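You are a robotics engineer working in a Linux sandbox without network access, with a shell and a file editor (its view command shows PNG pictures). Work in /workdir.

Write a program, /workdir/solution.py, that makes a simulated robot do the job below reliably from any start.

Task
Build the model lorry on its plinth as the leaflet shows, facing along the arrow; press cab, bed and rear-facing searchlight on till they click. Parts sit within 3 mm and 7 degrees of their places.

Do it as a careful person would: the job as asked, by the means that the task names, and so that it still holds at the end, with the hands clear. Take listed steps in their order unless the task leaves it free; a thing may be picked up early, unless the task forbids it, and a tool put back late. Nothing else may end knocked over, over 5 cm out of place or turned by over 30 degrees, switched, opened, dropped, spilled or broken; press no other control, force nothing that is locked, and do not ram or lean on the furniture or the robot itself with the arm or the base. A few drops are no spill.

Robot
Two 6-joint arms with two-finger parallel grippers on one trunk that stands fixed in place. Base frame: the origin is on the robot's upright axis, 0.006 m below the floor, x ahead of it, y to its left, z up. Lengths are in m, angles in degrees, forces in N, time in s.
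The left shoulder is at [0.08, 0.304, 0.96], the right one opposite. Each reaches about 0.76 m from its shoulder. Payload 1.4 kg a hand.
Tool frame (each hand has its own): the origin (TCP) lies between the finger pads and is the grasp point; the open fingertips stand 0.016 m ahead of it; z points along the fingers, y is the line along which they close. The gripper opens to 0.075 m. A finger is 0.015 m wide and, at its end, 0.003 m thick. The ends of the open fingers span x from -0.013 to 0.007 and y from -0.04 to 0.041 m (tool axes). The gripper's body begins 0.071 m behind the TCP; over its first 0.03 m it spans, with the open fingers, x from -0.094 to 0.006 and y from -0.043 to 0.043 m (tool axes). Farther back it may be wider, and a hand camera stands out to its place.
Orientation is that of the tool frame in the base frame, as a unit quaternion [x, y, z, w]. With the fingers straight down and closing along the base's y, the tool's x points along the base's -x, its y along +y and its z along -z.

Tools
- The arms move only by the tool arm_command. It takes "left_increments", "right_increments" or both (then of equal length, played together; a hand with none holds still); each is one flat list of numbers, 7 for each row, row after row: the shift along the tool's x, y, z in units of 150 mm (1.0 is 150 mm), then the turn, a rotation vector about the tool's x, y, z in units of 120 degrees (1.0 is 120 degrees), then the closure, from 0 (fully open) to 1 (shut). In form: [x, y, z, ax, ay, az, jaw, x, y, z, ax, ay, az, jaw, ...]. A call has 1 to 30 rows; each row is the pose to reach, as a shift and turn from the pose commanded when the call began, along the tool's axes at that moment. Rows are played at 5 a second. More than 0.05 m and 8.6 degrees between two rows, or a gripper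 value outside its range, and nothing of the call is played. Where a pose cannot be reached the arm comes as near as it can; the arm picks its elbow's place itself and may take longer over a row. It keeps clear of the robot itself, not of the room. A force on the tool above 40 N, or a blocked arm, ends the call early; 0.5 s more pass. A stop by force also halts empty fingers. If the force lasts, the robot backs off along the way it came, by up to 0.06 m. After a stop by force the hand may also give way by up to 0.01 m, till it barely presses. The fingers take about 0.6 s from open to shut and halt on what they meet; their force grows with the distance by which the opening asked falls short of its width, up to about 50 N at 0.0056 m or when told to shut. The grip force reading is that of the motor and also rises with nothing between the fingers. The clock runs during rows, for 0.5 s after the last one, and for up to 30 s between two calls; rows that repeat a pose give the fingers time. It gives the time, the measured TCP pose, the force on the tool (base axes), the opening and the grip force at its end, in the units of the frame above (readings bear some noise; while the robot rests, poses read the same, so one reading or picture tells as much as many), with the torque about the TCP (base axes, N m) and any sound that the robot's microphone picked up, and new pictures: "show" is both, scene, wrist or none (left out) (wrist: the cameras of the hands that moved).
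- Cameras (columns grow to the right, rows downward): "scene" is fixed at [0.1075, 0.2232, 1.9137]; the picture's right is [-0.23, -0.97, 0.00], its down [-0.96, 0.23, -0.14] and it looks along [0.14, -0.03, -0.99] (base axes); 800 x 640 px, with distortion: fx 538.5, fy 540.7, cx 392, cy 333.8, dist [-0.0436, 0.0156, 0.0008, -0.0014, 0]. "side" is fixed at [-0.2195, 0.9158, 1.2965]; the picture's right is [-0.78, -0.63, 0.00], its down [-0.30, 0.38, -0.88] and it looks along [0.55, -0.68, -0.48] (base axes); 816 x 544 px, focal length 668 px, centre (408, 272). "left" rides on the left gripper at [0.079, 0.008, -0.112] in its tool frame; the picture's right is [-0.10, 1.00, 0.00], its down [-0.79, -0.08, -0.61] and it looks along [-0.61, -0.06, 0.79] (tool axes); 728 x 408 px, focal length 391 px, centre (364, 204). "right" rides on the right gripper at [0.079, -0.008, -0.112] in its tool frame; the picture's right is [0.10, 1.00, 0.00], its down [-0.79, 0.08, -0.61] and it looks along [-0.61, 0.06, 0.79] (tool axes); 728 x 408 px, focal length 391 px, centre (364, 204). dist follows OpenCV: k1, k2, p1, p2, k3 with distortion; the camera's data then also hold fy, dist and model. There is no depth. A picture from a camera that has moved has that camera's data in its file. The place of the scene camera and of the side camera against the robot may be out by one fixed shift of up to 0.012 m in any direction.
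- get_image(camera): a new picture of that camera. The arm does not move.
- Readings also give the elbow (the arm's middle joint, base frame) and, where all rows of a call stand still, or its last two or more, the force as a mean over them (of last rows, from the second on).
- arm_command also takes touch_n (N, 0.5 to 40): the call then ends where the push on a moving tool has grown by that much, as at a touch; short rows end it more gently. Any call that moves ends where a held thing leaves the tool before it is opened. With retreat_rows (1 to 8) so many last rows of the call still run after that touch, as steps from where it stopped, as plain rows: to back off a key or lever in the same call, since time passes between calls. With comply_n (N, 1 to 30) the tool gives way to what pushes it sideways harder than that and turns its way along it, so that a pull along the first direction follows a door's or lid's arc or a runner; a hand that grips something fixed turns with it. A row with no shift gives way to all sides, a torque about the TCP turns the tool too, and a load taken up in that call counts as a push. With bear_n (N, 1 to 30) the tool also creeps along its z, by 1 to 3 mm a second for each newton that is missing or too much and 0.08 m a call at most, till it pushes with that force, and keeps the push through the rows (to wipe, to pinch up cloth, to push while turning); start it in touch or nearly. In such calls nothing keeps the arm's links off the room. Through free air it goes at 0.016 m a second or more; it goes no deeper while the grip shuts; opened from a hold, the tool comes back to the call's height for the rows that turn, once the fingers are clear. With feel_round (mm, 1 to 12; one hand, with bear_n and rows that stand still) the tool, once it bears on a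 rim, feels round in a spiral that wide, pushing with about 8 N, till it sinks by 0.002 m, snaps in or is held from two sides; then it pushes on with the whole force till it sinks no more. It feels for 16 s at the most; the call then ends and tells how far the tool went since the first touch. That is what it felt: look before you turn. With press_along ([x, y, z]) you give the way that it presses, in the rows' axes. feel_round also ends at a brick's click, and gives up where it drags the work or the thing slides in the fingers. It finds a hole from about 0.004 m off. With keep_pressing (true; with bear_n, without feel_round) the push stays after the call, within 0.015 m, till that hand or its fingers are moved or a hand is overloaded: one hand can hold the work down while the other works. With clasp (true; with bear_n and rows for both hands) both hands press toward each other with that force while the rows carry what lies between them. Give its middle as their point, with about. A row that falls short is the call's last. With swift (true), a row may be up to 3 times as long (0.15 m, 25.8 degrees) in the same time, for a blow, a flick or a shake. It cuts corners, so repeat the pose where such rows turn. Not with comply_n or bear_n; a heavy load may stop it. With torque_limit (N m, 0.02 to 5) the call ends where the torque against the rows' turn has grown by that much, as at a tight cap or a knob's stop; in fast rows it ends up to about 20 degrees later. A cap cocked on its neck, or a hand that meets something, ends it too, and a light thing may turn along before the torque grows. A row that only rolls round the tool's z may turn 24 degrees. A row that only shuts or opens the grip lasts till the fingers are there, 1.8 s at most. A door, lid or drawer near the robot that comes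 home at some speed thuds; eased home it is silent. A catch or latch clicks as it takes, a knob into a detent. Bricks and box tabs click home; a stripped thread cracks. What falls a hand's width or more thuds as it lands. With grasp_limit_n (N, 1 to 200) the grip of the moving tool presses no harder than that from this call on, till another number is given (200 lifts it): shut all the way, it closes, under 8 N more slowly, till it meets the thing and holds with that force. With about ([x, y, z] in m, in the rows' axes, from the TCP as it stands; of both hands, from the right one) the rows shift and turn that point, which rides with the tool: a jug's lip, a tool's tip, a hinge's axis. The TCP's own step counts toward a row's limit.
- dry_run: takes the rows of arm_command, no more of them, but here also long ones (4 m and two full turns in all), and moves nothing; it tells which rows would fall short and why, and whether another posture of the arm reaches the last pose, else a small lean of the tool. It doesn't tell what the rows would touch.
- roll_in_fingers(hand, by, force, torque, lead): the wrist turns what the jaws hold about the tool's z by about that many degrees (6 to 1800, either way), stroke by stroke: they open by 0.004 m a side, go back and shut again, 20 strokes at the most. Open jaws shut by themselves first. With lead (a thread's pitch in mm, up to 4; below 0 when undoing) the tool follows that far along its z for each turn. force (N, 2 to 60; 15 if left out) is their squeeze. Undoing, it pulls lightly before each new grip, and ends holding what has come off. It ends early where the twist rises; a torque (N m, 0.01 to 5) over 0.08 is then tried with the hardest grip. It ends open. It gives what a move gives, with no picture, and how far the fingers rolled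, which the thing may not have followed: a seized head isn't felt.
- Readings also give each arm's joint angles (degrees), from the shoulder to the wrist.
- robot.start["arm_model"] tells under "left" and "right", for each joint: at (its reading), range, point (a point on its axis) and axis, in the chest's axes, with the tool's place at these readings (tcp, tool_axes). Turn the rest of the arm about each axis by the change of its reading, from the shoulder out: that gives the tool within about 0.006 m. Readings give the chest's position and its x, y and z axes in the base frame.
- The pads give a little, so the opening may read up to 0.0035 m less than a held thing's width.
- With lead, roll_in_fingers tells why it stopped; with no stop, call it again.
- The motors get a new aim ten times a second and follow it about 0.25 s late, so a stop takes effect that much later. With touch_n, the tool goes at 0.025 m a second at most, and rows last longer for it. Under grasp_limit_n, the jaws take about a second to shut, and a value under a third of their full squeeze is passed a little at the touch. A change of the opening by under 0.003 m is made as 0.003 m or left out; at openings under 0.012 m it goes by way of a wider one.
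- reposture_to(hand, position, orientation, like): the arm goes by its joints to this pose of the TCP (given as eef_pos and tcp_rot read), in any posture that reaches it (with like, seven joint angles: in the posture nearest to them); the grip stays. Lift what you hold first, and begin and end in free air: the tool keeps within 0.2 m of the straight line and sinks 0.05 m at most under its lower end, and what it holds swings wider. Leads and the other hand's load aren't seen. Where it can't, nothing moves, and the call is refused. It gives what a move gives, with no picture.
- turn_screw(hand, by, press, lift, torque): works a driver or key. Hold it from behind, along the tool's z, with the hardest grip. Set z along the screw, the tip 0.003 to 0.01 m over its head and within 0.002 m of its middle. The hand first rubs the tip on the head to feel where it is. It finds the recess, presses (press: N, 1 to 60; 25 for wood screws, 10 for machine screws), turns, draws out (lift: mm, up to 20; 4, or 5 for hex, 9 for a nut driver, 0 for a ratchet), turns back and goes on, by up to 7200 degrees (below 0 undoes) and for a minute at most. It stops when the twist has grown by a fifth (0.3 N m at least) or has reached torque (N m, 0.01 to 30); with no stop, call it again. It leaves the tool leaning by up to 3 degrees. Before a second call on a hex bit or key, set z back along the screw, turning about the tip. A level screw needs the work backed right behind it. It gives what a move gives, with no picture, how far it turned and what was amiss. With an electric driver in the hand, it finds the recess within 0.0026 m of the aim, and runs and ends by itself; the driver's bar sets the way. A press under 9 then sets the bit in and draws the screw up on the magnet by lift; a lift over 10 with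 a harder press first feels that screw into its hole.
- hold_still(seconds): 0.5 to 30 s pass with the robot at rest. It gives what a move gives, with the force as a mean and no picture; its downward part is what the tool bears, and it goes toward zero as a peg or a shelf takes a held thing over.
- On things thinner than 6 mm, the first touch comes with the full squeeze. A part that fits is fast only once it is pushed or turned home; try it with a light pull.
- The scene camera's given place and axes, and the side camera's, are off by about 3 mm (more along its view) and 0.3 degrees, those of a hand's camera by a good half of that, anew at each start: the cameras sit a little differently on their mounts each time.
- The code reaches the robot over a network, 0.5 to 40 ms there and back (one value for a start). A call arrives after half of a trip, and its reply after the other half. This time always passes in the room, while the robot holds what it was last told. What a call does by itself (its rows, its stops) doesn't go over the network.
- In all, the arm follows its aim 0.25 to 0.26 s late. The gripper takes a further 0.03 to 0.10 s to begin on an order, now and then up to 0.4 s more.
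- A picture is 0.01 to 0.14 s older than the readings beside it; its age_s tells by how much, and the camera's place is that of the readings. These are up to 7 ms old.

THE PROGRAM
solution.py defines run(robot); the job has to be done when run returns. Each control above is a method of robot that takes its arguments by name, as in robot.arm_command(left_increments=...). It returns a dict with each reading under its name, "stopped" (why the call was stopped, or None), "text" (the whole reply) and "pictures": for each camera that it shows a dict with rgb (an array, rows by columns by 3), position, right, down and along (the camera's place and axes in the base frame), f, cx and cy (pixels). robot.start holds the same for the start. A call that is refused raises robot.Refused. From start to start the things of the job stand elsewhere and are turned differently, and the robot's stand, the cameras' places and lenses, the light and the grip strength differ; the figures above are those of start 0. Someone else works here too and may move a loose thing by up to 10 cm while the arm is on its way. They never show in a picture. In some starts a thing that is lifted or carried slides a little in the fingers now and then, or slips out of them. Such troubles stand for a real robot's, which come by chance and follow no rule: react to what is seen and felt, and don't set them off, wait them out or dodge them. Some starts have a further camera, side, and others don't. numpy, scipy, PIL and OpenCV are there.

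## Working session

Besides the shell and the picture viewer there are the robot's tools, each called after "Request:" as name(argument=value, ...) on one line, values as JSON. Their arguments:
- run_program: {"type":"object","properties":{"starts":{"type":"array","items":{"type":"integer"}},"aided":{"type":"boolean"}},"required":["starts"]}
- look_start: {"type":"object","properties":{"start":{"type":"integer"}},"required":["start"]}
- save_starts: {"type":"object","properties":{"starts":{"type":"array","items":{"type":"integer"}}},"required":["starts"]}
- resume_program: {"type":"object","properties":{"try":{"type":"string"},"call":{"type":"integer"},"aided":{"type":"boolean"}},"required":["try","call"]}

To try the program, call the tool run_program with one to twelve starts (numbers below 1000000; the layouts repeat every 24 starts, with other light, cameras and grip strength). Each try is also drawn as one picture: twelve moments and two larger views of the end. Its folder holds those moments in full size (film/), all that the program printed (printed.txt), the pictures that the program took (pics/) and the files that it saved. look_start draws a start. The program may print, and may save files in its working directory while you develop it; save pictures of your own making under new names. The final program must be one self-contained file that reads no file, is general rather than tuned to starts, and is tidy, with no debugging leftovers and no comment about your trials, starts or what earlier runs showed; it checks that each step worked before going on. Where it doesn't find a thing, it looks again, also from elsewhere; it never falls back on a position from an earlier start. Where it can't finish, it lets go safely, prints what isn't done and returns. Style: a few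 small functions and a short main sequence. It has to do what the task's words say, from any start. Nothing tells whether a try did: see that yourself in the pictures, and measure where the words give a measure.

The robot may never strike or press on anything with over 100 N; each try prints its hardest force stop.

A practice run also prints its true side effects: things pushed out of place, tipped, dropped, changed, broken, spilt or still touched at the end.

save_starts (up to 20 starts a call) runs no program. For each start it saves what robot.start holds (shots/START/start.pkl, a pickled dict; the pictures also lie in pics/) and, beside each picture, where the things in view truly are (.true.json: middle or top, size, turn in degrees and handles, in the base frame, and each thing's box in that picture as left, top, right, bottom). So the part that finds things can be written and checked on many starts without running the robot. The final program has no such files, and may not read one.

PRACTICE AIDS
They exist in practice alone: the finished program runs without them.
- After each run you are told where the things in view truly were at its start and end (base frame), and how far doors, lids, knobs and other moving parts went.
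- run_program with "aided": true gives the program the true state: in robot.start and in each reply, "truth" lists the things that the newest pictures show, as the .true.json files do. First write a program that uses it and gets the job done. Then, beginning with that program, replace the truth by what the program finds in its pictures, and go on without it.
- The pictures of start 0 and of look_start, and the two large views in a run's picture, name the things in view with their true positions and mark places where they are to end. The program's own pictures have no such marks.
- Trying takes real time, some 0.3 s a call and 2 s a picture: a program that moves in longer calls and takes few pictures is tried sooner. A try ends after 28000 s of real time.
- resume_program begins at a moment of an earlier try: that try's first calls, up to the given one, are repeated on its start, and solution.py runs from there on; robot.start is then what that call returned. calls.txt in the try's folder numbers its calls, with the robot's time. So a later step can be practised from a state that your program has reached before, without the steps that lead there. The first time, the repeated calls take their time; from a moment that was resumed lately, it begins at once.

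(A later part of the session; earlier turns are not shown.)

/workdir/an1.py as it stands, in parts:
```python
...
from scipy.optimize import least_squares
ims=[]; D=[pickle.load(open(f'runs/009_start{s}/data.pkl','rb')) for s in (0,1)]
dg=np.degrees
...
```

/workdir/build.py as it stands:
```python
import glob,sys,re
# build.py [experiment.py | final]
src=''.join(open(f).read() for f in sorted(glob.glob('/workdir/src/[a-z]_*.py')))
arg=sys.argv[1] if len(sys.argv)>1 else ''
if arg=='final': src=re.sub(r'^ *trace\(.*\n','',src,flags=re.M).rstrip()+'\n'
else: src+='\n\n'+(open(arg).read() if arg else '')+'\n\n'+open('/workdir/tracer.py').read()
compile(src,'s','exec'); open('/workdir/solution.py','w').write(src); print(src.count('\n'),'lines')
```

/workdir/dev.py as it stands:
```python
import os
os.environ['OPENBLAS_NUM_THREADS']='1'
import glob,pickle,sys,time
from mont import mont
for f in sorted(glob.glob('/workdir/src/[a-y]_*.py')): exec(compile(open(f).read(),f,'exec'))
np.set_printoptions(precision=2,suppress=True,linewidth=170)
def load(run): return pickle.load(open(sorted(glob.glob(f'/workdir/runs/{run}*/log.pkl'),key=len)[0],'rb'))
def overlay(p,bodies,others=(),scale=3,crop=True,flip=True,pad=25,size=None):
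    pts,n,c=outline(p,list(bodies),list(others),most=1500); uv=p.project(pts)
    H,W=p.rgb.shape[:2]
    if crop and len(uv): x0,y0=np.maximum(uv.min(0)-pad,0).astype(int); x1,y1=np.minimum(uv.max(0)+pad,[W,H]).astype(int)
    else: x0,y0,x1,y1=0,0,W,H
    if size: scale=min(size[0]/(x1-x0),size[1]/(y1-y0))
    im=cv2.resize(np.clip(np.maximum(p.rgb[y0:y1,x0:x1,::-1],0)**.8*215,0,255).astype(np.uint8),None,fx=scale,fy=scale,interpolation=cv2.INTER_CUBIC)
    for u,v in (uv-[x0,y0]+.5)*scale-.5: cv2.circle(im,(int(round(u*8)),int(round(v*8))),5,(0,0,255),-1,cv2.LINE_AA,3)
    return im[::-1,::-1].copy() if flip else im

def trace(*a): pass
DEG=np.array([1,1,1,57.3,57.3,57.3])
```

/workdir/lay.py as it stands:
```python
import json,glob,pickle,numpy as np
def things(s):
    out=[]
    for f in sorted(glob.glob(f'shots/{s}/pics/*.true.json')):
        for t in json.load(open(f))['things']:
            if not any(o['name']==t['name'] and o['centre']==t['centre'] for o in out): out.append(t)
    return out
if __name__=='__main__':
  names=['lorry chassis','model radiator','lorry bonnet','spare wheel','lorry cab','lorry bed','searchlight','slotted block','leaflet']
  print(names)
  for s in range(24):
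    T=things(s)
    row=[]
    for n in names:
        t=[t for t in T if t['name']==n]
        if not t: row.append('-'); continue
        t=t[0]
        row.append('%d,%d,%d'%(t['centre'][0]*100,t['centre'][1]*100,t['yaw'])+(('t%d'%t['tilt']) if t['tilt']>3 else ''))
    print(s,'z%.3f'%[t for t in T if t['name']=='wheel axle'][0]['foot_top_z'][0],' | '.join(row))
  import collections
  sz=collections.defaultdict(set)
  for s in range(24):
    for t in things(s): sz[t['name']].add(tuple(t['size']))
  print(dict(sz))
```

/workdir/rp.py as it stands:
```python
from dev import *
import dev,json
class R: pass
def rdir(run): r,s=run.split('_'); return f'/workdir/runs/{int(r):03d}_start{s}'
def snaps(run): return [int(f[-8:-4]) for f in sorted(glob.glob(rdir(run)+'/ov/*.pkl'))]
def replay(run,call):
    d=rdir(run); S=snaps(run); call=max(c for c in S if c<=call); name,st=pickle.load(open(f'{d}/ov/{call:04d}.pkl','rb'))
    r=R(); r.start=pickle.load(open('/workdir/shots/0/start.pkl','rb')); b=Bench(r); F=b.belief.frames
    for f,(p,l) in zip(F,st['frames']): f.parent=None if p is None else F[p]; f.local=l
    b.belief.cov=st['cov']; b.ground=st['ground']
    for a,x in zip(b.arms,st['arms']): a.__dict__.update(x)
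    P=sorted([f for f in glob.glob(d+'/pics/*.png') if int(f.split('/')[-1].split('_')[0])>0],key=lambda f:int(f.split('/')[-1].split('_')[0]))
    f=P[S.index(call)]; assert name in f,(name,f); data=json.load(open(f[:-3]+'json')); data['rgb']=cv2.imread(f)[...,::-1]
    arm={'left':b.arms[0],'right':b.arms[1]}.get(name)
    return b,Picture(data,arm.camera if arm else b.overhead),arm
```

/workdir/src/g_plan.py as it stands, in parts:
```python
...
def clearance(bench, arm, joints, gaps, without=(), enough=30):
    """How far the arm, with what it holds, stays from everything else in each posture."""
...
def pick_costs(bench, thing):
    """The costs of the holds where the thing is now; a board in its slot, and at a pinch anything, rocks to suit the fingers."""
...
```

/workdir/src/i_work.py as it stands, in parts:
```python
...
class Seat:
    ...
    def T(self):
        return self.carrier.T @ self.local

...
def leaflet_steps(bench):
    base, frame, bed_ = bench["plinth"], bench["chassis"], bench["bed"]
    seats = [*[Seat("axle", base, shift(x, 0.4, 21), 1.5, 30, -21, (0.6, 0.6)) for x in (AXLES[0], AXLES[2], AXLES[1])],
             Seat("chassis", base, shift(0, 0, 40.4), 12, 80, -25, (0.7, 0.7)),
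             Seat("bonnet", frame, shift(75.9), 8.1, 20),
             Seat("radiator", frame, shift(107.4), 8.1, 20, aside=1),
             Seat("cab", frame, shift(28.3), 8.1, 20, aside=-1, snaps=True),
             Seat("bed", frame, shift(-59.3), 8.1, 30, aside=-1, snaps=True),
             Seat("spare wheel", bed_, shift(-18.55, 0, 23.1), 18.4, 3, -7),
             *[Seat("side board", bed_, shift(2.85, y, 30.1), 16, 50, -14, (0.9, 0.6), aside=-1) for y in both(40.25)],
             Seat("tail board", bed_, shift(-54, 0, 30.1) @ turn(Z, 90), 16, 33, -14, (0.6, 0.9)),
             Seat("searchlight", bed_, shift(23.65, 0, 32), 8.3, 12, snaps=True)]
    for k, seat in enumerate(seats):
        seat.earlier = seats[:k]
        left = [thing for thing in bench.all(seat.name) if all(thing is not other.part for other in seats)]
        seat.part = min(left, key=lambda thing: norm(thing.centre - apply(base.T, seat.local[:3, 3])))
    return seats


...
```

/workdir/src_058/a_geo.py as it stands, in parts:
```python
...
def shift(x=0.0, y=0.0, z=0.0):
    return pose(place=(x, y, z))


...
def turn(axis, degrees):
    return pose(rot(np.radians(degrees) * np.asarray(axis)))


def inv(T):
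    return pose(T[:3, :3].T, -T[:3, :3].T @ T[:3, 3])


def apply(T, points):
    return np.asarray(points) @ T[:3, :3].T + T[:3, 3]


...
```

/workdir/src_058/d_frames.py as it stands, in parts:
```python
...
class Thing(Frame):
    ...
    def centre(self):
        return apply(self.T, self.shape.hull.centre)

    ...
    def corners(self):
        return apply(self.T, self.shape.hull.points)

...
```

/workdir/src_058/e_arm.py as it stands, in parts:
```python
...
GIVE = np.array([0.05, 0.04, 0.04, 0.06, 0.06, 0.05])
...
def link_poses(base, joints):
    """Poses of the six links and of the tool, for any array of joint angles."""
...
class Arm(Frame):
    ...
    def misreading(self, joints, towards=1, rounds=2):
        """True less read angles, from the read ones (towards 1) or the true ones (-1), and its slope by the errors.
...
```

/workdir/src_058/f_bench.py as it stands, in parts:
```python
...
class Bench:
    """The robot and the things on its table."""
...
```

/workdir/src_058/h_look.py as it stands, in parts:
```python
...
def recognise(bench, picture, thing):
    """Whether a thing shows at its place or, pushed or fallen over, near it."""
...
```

View /workdir/runs/062_start5028/film.png

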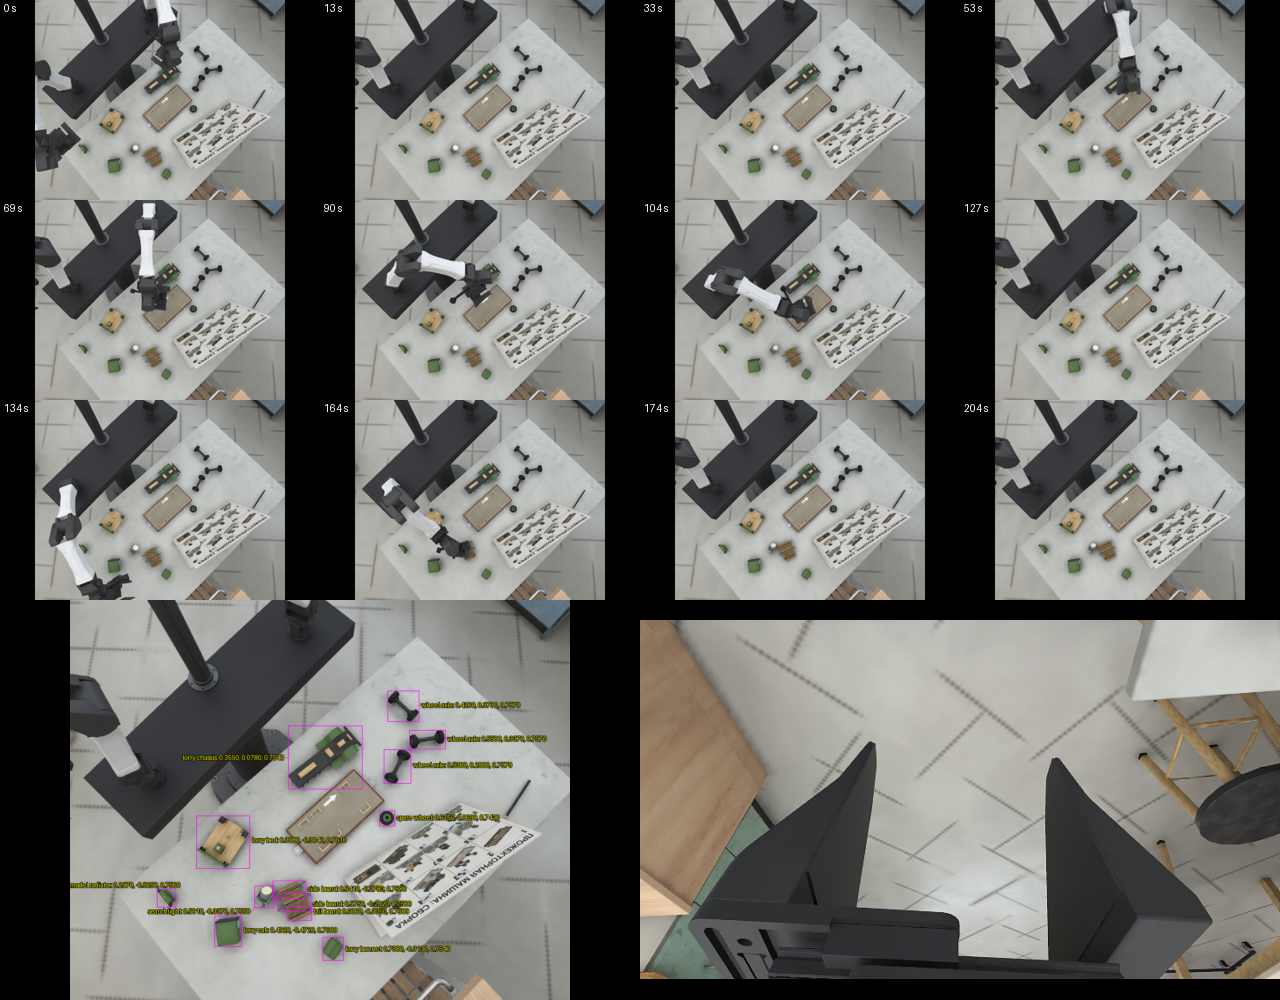

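```bash
cd /workdir && cat > /tmp/x.py <<'E'
from rp import *
for run,c0,c1,n in (('62_5028',41,51,'bonnet'),('62_167',60,69,'radiator'),('62_167',80,89,'radiator')):
    b,p,arm=replay(run,c0); t=b[n]; recognise(b,p,t); M=[m for m in pickle.load(open(rdir(run)+'/data.pkl','rb')) if isinstance(m[0],int) and c0<m[0]<=c1]
    print('R',run,t.centre.round(),t.corners.max(0).round(),t.corners.min(0).round())
    for m in M:
        j=m[2]+arm.misreading(m[2])[0]-GIVE*(m[3]-m[2]); T=link_poses(arm.base,j)[-1]
        print('R',m[0],apply(T,(0,0,16)).round(),m[4][:3],clearance(b,arm,j[None],0).round(1),clearance(b,arm,j[None],0,[t]).round(1))
E
python3 - < /tmp/x.py | grep ^R
```

```text
R 62_5028 [ 737. -315.  755.] [ 759. -291.  773.] [ 715. -340.  737.]
R 42 [ 713. -331.  813.] [-0.6  0.7 -0.1] [30.] [30.]
R 43 [ 730. -309.  827.] [10.  -1.5 -2.3] [30.] [30.]
R 44 [ 734. -311.  790.] [-2.8 -0.1 -1.6] [14.2] [26.2]
R 45 [ 737. -311.  780.] [-1.6 -0.3  0.4] [3.8] [21.]
R 46 [ 741. -311.  776.] [-5.7  0.5  5.4] [-0.1] [15.7]
R 47 [ 706. -310.  761.] [ 3.9  0.3 -0.5] [3.9] [3.9]
R 48 [ 687. -310.  755.] [ 7.6 -1.3 -2. ] [-2.2] [-2.2]
R 49 [ 666. -309.  755.] [ 7.  -0.2 -2.4] [-9.8] [-9.8]
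R 50 [ 646. -309.  755.] [ 6.2 -1.4 -2.6] [-2.] [-2.]
R 51 [ 645. -310.  755.] [0.  0.2 0.9] [-1.9] [-1.9]
R 62_167 [ 705. -557.  757.] [ 733. -533.  766.] [ 675. -583.  748.]
R 61 [ 609. -567.  818.] [-0.8  1.4 -0.4] [30.] [30.]
R 62 [ 714. -560.  794.] [ 1.8 -0.4 -0.7] [28.] [30.]
R 63 [ 714. -561.  773.] [-0.4  0.3 -0.2] [6.7] [20.5]
R 64 [ 713. -562.  765.] [-8.1  4.1  7.8] [-0.7] [12.8]
R 65 [ 695. -554.  766.] [ 7.8 -2.6 -0.9] [0.] [14.1]
R 66 [ 675. -546.  766.] [ 6.1 -1.7 -1.3] [5.1] [13.4]
R 67 [ 651. -537.  752.] [ 6.4 -3.1 -3.6] [0.3] [0.3]
R 68 [ 633. -529.  752.] [ 6.2 -1.2 -3.3] [-0.] [-0.]
R 69 [ 633. -528.  752.] [-1.   1.7  0.3] [-0.3] [-0.3]
R 62_167 [ 699. -557.  758.] [ 727. -533.  767.] [ 668. -584.  749.]
R 81 [ 640. -550.  849.] [ 1.8 -1.  -1. ] [30.] [30.]
R 82 [ 704. -560.  791.] [-2.1  0.2  0.1] [24.2] [30.]
R 83 [ 707. -562.  773.] [-0.2 -0.2 -0.2] [6.3] [20.4]
R 84 [ 705. -564.  765.] [-0.5  0.3  6.1] [-1.1] [12.8]
R 85 [ 687. -555.  766.] [ 7.6 -3.4 -1.2] [-0.1] [13.7]
R 86 [ 668. -548.  767.] [ 7.5 -2.1 -2.2] [4.2] [14.4]
R 87 [ 640. -535.  752.] [ 2.8 -1.6 -0.8] [-0.1] [-0.1]
R 88 [ 625. -529.  752.] [ 6.9 -1.7 -3.3] [0.] [0.]
R 89 [ 625. -528.  752.] [-0.8  0.5 -1.8] [-0.2] [-0.2]
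```

```bash
cd /workdir && cp -r src src_draw && rm -rf src && cp -r src_058 src && grep -n "2.2:" src/i_work.py && python3 build.py; cat mkbench.py; cat dev.py | head -30; ls -la t1[2-9].py t2?.py; cat t21.py | head -40
```

```text
306:            if seat.miss[2] > 2.2:
2384 lines
from rp import *
import re
out=[]; rng=np.random.default_rng(0)
for run in sys.argv[2:]:
    last={}
    for l in open(rdir(run)+'/log.txt'):
        m=re.match(r' *(\d+) +\d+ +see [lr] (.*?) ([01]\.\d\d) (\d+) ',l)
        if not m or int(m[4])<100: continue
        c,name=int(m[1]),m[2]
        if c-last.get(name,-99)<9: continue
        last[name]=c
        b,p,a=replay(run,c); t=min(b.all(name),key=lambda t:norm(t.centre-p.eye-150*p.T[:3,2])); mm,o=b.group(t)
        best=None
        for k in range(8):
            s=nudged(t.T,rng.normal(size=6)*[2,2,2,.01,.01,.02]*(k>0))
            if k%2: s=Search(p,mm,o).climb(s,spread(3,1.5))[0]
            f=Fit(p,mm,t.T,spread(3,2),o,(10,6,4,3) if k else (6,4,3),s)
            if best is None or f.score>best.score+.01: best=f
        out.append((run,c,b.things.index(t),best.T,best.score))
pickle.dump(out,open(sys.argv[1],'wb')); print(len(out))
import os
os.environ['OPENBLAS_NUM_THREADS']='1'
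import glob,pickle,sys,time
from mont import mont
for f in sorted(glob.glob('/workdir/src/[a-y]_*.py')): exec(compile(open(f).read(),f,'exec'))
np.set_printoptions(precision=2,suppress=True,linewidth=170)
def load(run): return pickle.load(open(sorted(glob.glob(f'/workdir/runs/{run}*/log.pkl'),key=len)[0],'rb'))
def overlay(p,bodies,others=(),scale=3,crop=True,flip=True,pad=25,size=None):
    pts,n,c=outline(p,list(bodies),list(others),most=1500); uv=p.project(pts)
    H,W=p.rgb.shape[:2]
    if crop and len(uv): x0,y0=np.maximum(uv.min(0)-pad,0).astype(int); x1,y1=np.minimum(uv.max(0)+pad,[W,H]).astype(int)
    else: x0,y0,x1,y1=0,0,W,H
    if size: scale=min(size[0]/(x1-x0),size[1]/(y1-y0))
    im=cv2.resize(np.clip(np.maximum(p.rgb[y0:y1,x0:x1,::-1],0)**.8*215,0,255).astype(np.uint8),None,fx=scale,fy=scale,interpolation=cv2.INTER_CUBIC)
    for u,v in (uv-[x0,y0]+.5)*scale-.5: cv2.circle(im,(int(round(u*8)),int(round(v*8))),5,(0,0,255),-1,cv2.LINE_AA,3)
    return im[::-1,::-1].copy() if flip else im

def trace(*a): pass
DEG=np.array([1,1,1,57.3,57.3,57.3])
-rw-r--r-- 1 agent agent 967 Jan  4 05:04 t12.py
-rw-r--r-- 1 agent agent 354 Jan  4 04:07 t13.py
-rw-r--r-- 1 agent agent 498 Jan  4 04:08 t14.py
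-rw-r--r-- 1 agent agent 972 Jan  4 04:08 t15.py
-rw-r--r-- 1 agent agent 571 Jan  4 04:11 t16.py
-rw-r--r-- 1 agent agent 628 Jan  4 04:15 t17.py
-rw-r--r-- 1 agent agent 441 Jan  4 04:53 t18.py
-rw-r--r-- 1 agent agent 252 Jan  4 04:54 t19.py
-rw-r--r-- 1 agent agent 796 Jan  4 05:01 t20.py
-rw-r--r-- 1 agent agent 751 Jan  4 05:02 t21.py
from rp import *
G=[]; dev.trace=lambda k,*a:G.append(a) if k=='find' else 0
def one(b,p,n):
    t0=time.process_time(); o=[]
    for t in b.things[:-3]:
        if t.name in ('plinth','leaflet','searchlight') or 1: b.find(p,t,t.kind.rests[:1],.2)
        if t.name in ('leaflet','searchlight'):
            g=sorted(G[-1][4],key=lambda g:-g[1]); far=[s for T,s in g if norm(T[:3,3]-g[0][0][:3,3])>70]
            o.append('%.2f/%.2f'%(g[0][1],max(far,default=0)))
    print(n,*o,'%ds;'%(time.process_time()-t0),end=' ',flush=True)
for x in sys.argv[1:]:
    if '_' in x: b,p,a=replay(x,snaps(x)[0])
    else: r=R(); r.start=pickle.load(open(f'shots/{x}/start.pkl','rb')); b=Bench(r); p=Picture(r.start['pictures']['scene'],b.overhead)
    one(b,p,x)
```

```bash
cd /workdir && cat > reach.py <<'E'
from rp import *
r=R(); r.start=pickle.load(open('shots/0/start.pkl','rb')); b=Bench(r)
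for t in b.things: t.parent=None
for a in b.arms:a.caution=.13
for n in sys.argv[1:]:
    t=b[n]; o=[]
    for yaw in range(0,181 if n not in('bonnet','axle','spare wheel') else 91 if n!='spare wheel' else 1,15):
        lo,hi=520,840
        while hi-lo>10:
            d=(lo+hi)//2
            t.parent=b.table; t.local=inv(b.table.T)@shift(60+d,-300,b.table.T[2,3])@turn(Z,yaw)@t.kind.rests[0]
            lo,hi=(d,hi) if np.isfinite(pick_costs(b,t)[0]).any() else (lo,d)
        o.append(lo)
    t.parent=None; print(n,o,flush=True)
E
(timeout 570 python3 reach.py bonnet radiator axle "spare wheel" > /tmp/r1.txt 2>&1 &) ; timeout 570 python3 reach.py searchlight cab bed chassis; cat /tmp/r1.txt
```

```text
searchlight [700, 720, 710, 690, 670, 630, 600, 630, 670, 700, 720, 730, 710]
cab [710, 720, 720, 710, 740, 720, 720, 730, 730, 710, 730, 740, 720]
bed [700, 700, 690, 690, 740, 770, 780, 770, 780, 770, 740, 690, 660]
chassis [710, 730, 720, 690, 670, 630, 600, 630, 670, 690, 710, 720, 700]
bonnet [700, 720, 720, 700, 720, 720, 700]
radiator [740, 730, 740, 720, 740, 750, 760, 750, 740, 720, 720, 720, 730]
axle [760, 760, 750, 750, 750, 770, 720]
spare wheel [710]
```

Request:
save_starts(starts=[73,169,98,27,4,5,77,173,6,7,55,79,175,8,104,9,10,82,1018,11])

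```text
shots/73: start.pkl, pics/000_scene.true.json, pics/000_right.true.json, pics/000_left.true.json, pics/000_side.true.json
shots/169: start.pkl, pics/000_scene.true.json, pics/000_right.true.json, pics/000_left.true.json, pics/000_side.true.json
shots/98: start.pkl, pics/000_scene.true.json, pics/000_right.true.json, pics/000_left.true.json, pics/000_side.true.json
shots/27: start.pkl, pics/000_scene.true.json, pics/000_right.true.json, pics/000_left.true.json, pics/000_side.true.json
shots/4: start.pkl, pics/000_scene.true.json, pics/000_right.true.json, pics/000_left.true.json, pics/000_side.true.json
shots/5: start.pkl, pics/000_scene.true.json, pics/000_right.true.json, pics/000_left.true.json, pics/000_side.true.json
shots/77: start.pkl, pics/000_scene.true.json, pics/000_right.true.json, pics/000_left.true.json, pics/000_side.true.json
shots/173: start.pkl, pics/000_scene.true.json, pics/000_right.true.json, pics/000_left.true.json, pics/000_side.true.json
shots/6: start.pkl, pics/000_scene.true.json, pics/000_right.true.json, pics/000_left.true.json, pics/000_side.true.json
shots/7: start.pkl, pics/000_scene.true.json, pics/000_right.true.json, pics/000_left.true.json, pics/000_side.true.json
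shots/55: start.pkl, pics/000_scene.true.json, pics/000_right.true.json, pics/000_left.true.json, pics/000_side.true.json
shots/79: start.pkl, pics/000_scene.true.json, pics/000_right.true.json, pics/000_left.true.json, pics/000_side.true.json
shots/175: start.pkl, pics/000_scene.true.json, pics/000_right.true.json, pics/000_left.true.json, pics/000_side.true.json
shots/8: start.pkl, pics/000_scene.true.json, pics/000_right.true.json, pics/000_left.true.json, pics/000_side.true.json
shots/104: start.pkl, pics/000_scene.true.json, pics/000_right.true.json, pics/000_left.true.json, pics/000_side.true.json
shots/9: start.pkl, pics/000_scene.true.json, pics/000_right.true.json, pics/000_left.true.json, pics/000_side.true.json
shots/10: start.pkl, pics/000_scene.true.json, pics/000_right.true.json, pics/000_left.true.json, pics/000_side.true.json
shots/82: start.pkl, pics/000_scene.true.json, pics/000_right.true.json, pics/000_left.true.json, pics/000_side.true.json
shots/1018: start.pkl, pics/000_scene.true.json, pics/000_right.true.json, pics/000_left.true.json, pics/000_side.true.json
shots/11: start.pkl, pics/000_scene.true.json, pics/000_right.true.json, pics/000_left.true.json, pics/000_side.true.json
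```

Request:
save_starts(starts=[59,1067,12,156,13,109,133,14,1046,15,159,16,40,17,18,19,20,116,21,45])

```text
shots/59: start.pkl, pics/000_scene.true.json, pics/000_right.true.json, pics/000_left.true.json, pics/000_side.true.json
shots/1067: start.pkl, pics/000_scene.true.json, pics/000_right.true.json, pics/000_left.true.json, pics/000_side.true.json
shots/12: start.pkl, pics/000_scene.true.json, pics/000_right.true.json, pics/000_left.true.json, pics/000_side.true.json
shots/156: start.pkl, pics/000_scene.true.json, pics/000_right.true.json, pics/000_left.true.json, pics/000_side.true.json
shots/13: start.pkl, pics/000_scene.true.json, pics/000_right.true.json, pics/000_left.true.json, pics/000_side.true.json
shots/109: start.pkl, pics/000_scene.true.json, pics/000_right.true.json, pics/000_left.true.json, pics/000_side.true.json
shots/133: start.pkl, pics/000_scene.true.json, pics/000_right.true.json, pics/000_left.true.json, pics/000_side.true.json
shots/14: start.pkl, pics/000_scene.true.json, pics/000_right.true.json, pics/000_left.true.json, pics/000_side.true.json
shots/1046: start.pkl, pics/000_scene.true.json, pics/000_right.true.json, pics/000_left.true.json, pics/000_side.true.json
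shots/15: start.pkl, pics/000_scene.true.json, pics/000_right.true.json, pics/000_left.true.json, pics/000_side.true.json
shots/159: start.pkl, pics/000_scene.true.json, pics/000_right.true.json, pics/000_left.true.json, pics/000_side.true.json
shots/16: start.pkl, pics/000_scene.true.json, pics/000_right.true.json, pics/000_left.true.json, pics/000_side.true.json
shots/40: start.pkl, pics/000_scene.true.json, pics/000_right.true.json, pics/000_left.true.json, pics/000_side.true.json
shots/17: start.pkl, pics/000_scene.true.json, pics/000_right.true.json, pics/000_left.true.json, pics/000_side.true.json
shots/18: start.pkl, pics/000_scene.true.json, pics/000_right.true.json, pics/000_left.true.json, pics/000_side.true.json
shots/19: start.pkl, pics/000_scene.true.json, pics/000_right.true.json, pics/000_left.true.json, pics/000_side.true.json
shots/20: start.pkl, pics/000_scene.true.json, pics/000_right.true.json, pics/000_left.true.json, pics/000_side.true.json
shots/116: start.pkl, pics/000_scene.true.json, pics/000_right.true.json, pics/000_left.true.json, pics/000_side.true.json
shots/21: start.pkl, pics/000_scene.true.json, pics/000_right.true.json, pics/000_left.true.json, pics/000_side.true.json
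shots/45: start.pkl, pics/000_scene.true.json, pics/000_right.true.json, pics/000_left.true.json, pics/000_side.true.json
```

Request:
save_starts(starts=[69,22,118,23,5012])

```text
shots/69: start.pkl, pics/000_scene.true.json, pics/000_right.true.json, pics/000_left.true.json, pics/000_side.true.json
shots/22: start.pkl, pics/000_scene.true.json, pics/000_right.true.json, pics/000_left.true.json, pics/000_side.true.json
shots/118: start.pkl, pics/000_scene.true.json, pics/000_right.true.json, pics/000_left.true.json, pics/000_side.true.json
shots/23: start.pkl, pics/000_scene.true.json, pics/000_right.true.json, pics/000_left.true.json, pics/000_side.true.json
shots/5012: start.pkl, pics/000_scene.true.json, pics/000_right.true.json, pics/000_left.true.json, pics/000_side.true.json
```

```bash
cd /workdir && cat > /tmp/x.py <<'E'
from lay import things
import numpy as np,collections
tab={'searchlight':[700,720,710,690,670,630,600,630,670,700,720,730,710],'lorry cab':[720]*13,'lorry bed':[700,700,690,690,740,770,780,770,780,770,740,690,660],'lorry chassis':[710,730,720,690,670,630,600,630,670,690,710,720,700],
'lorry bonnet':[710]*13,'model radiator':[730]*13,'wheel axle':[750]*13,'spare wheel':[710]*13,'slotted block':[640]*13}
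rng=np.random.default_rng(0); tot=collections.Counter(); V=[int(s) for s in open('variants.txt').read().split() if s not in('54','92','167')]+[5028,5012]
for s in V:
    T=[t for t in things(s) if t['name'] in tab]
    for t in T:
        c=np.array(t['centre'][:2])*1000; a=rng.uniform(0,6.283,400); r=rng.uniform(40,100,400); P=c+np.c_[r*np.cos(a),r*np.sin(a)]
        ok=np.zeros(400,bool)
        for y in (300,-300):
            d=P-(60,y); rel=np.abs((t['yaw']-np.degrees(np.arctan2(d[:,1],d[:,0]))+180)%360-180)
            ok|=np.hypot(*d.T)<np.interp(rel,np.arange(0,181,15),tab[t['name']])-10
        f=1-ok.mean(); tot[t['name']]+=f/len(T)/len(V)
        if f>.05: print(s,t['name'],c,round(f,2))
print({k:round(100*v,2) for k,v in tot.items()})
E
python3 - < /tmp/x.py
```

```text
0 slotted block [568. -97.] 0.05
169 slotted block [ 596. -185.] 0.05
98 slotted block [ 616. -303.] 0.1
27 searchlight [ 718. -370.] 0.27
4 wheel axle [751. 241.] 0.22
77 wheel axle [747. 441.] 0.31
173 wheel axle [729. 343.] 0.09
7 lorry bonnet [ 740. -290.] 0.44
9 spare wheel [643.  90.] 0.05
12 lorry bonnet [ 738. -313.] 0.43
156 lorry bonnet [ 733. -363.] 0.44
13 lorry cab [ 696. -295.] 0.07
133 lorry cab [ 743. -242.] 0.4
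1046 slotted block [ 583. -120.] 0.07
159 wheel axle [727. 232.] 0.1
18 spare wheel [631.  26.] 0.08
5028 lorry bonnet [ 738. -313.] 0.4
{'wheel axle': np.float64(0.15), 'lorry chassis': np.float64(0.0), 'model radiator': np.float64(0.01), 'lorry bonnet': np.float64(0.34), 'spare wheel': np.float64(0.03), 'lorry cab': np.float64(0.09), 'lorry bed': np.float64(0.0), 'searchlight': np.float64(0.05), 'slotted block': np.float64(0.05)}
```

```bash
cd /workdir && python3 build.py && for d in runs/05[89]_* runs/06*; do rm -rf $d/ov $d/pics; done; for d in shots/*; do case $d in shots/[0-3]) ;; *) rm -f $d/start.pkl $d/pics/*.png;; esac; done; du -sh /workdir
```

```text
2384 lines
157M	/workdir
```

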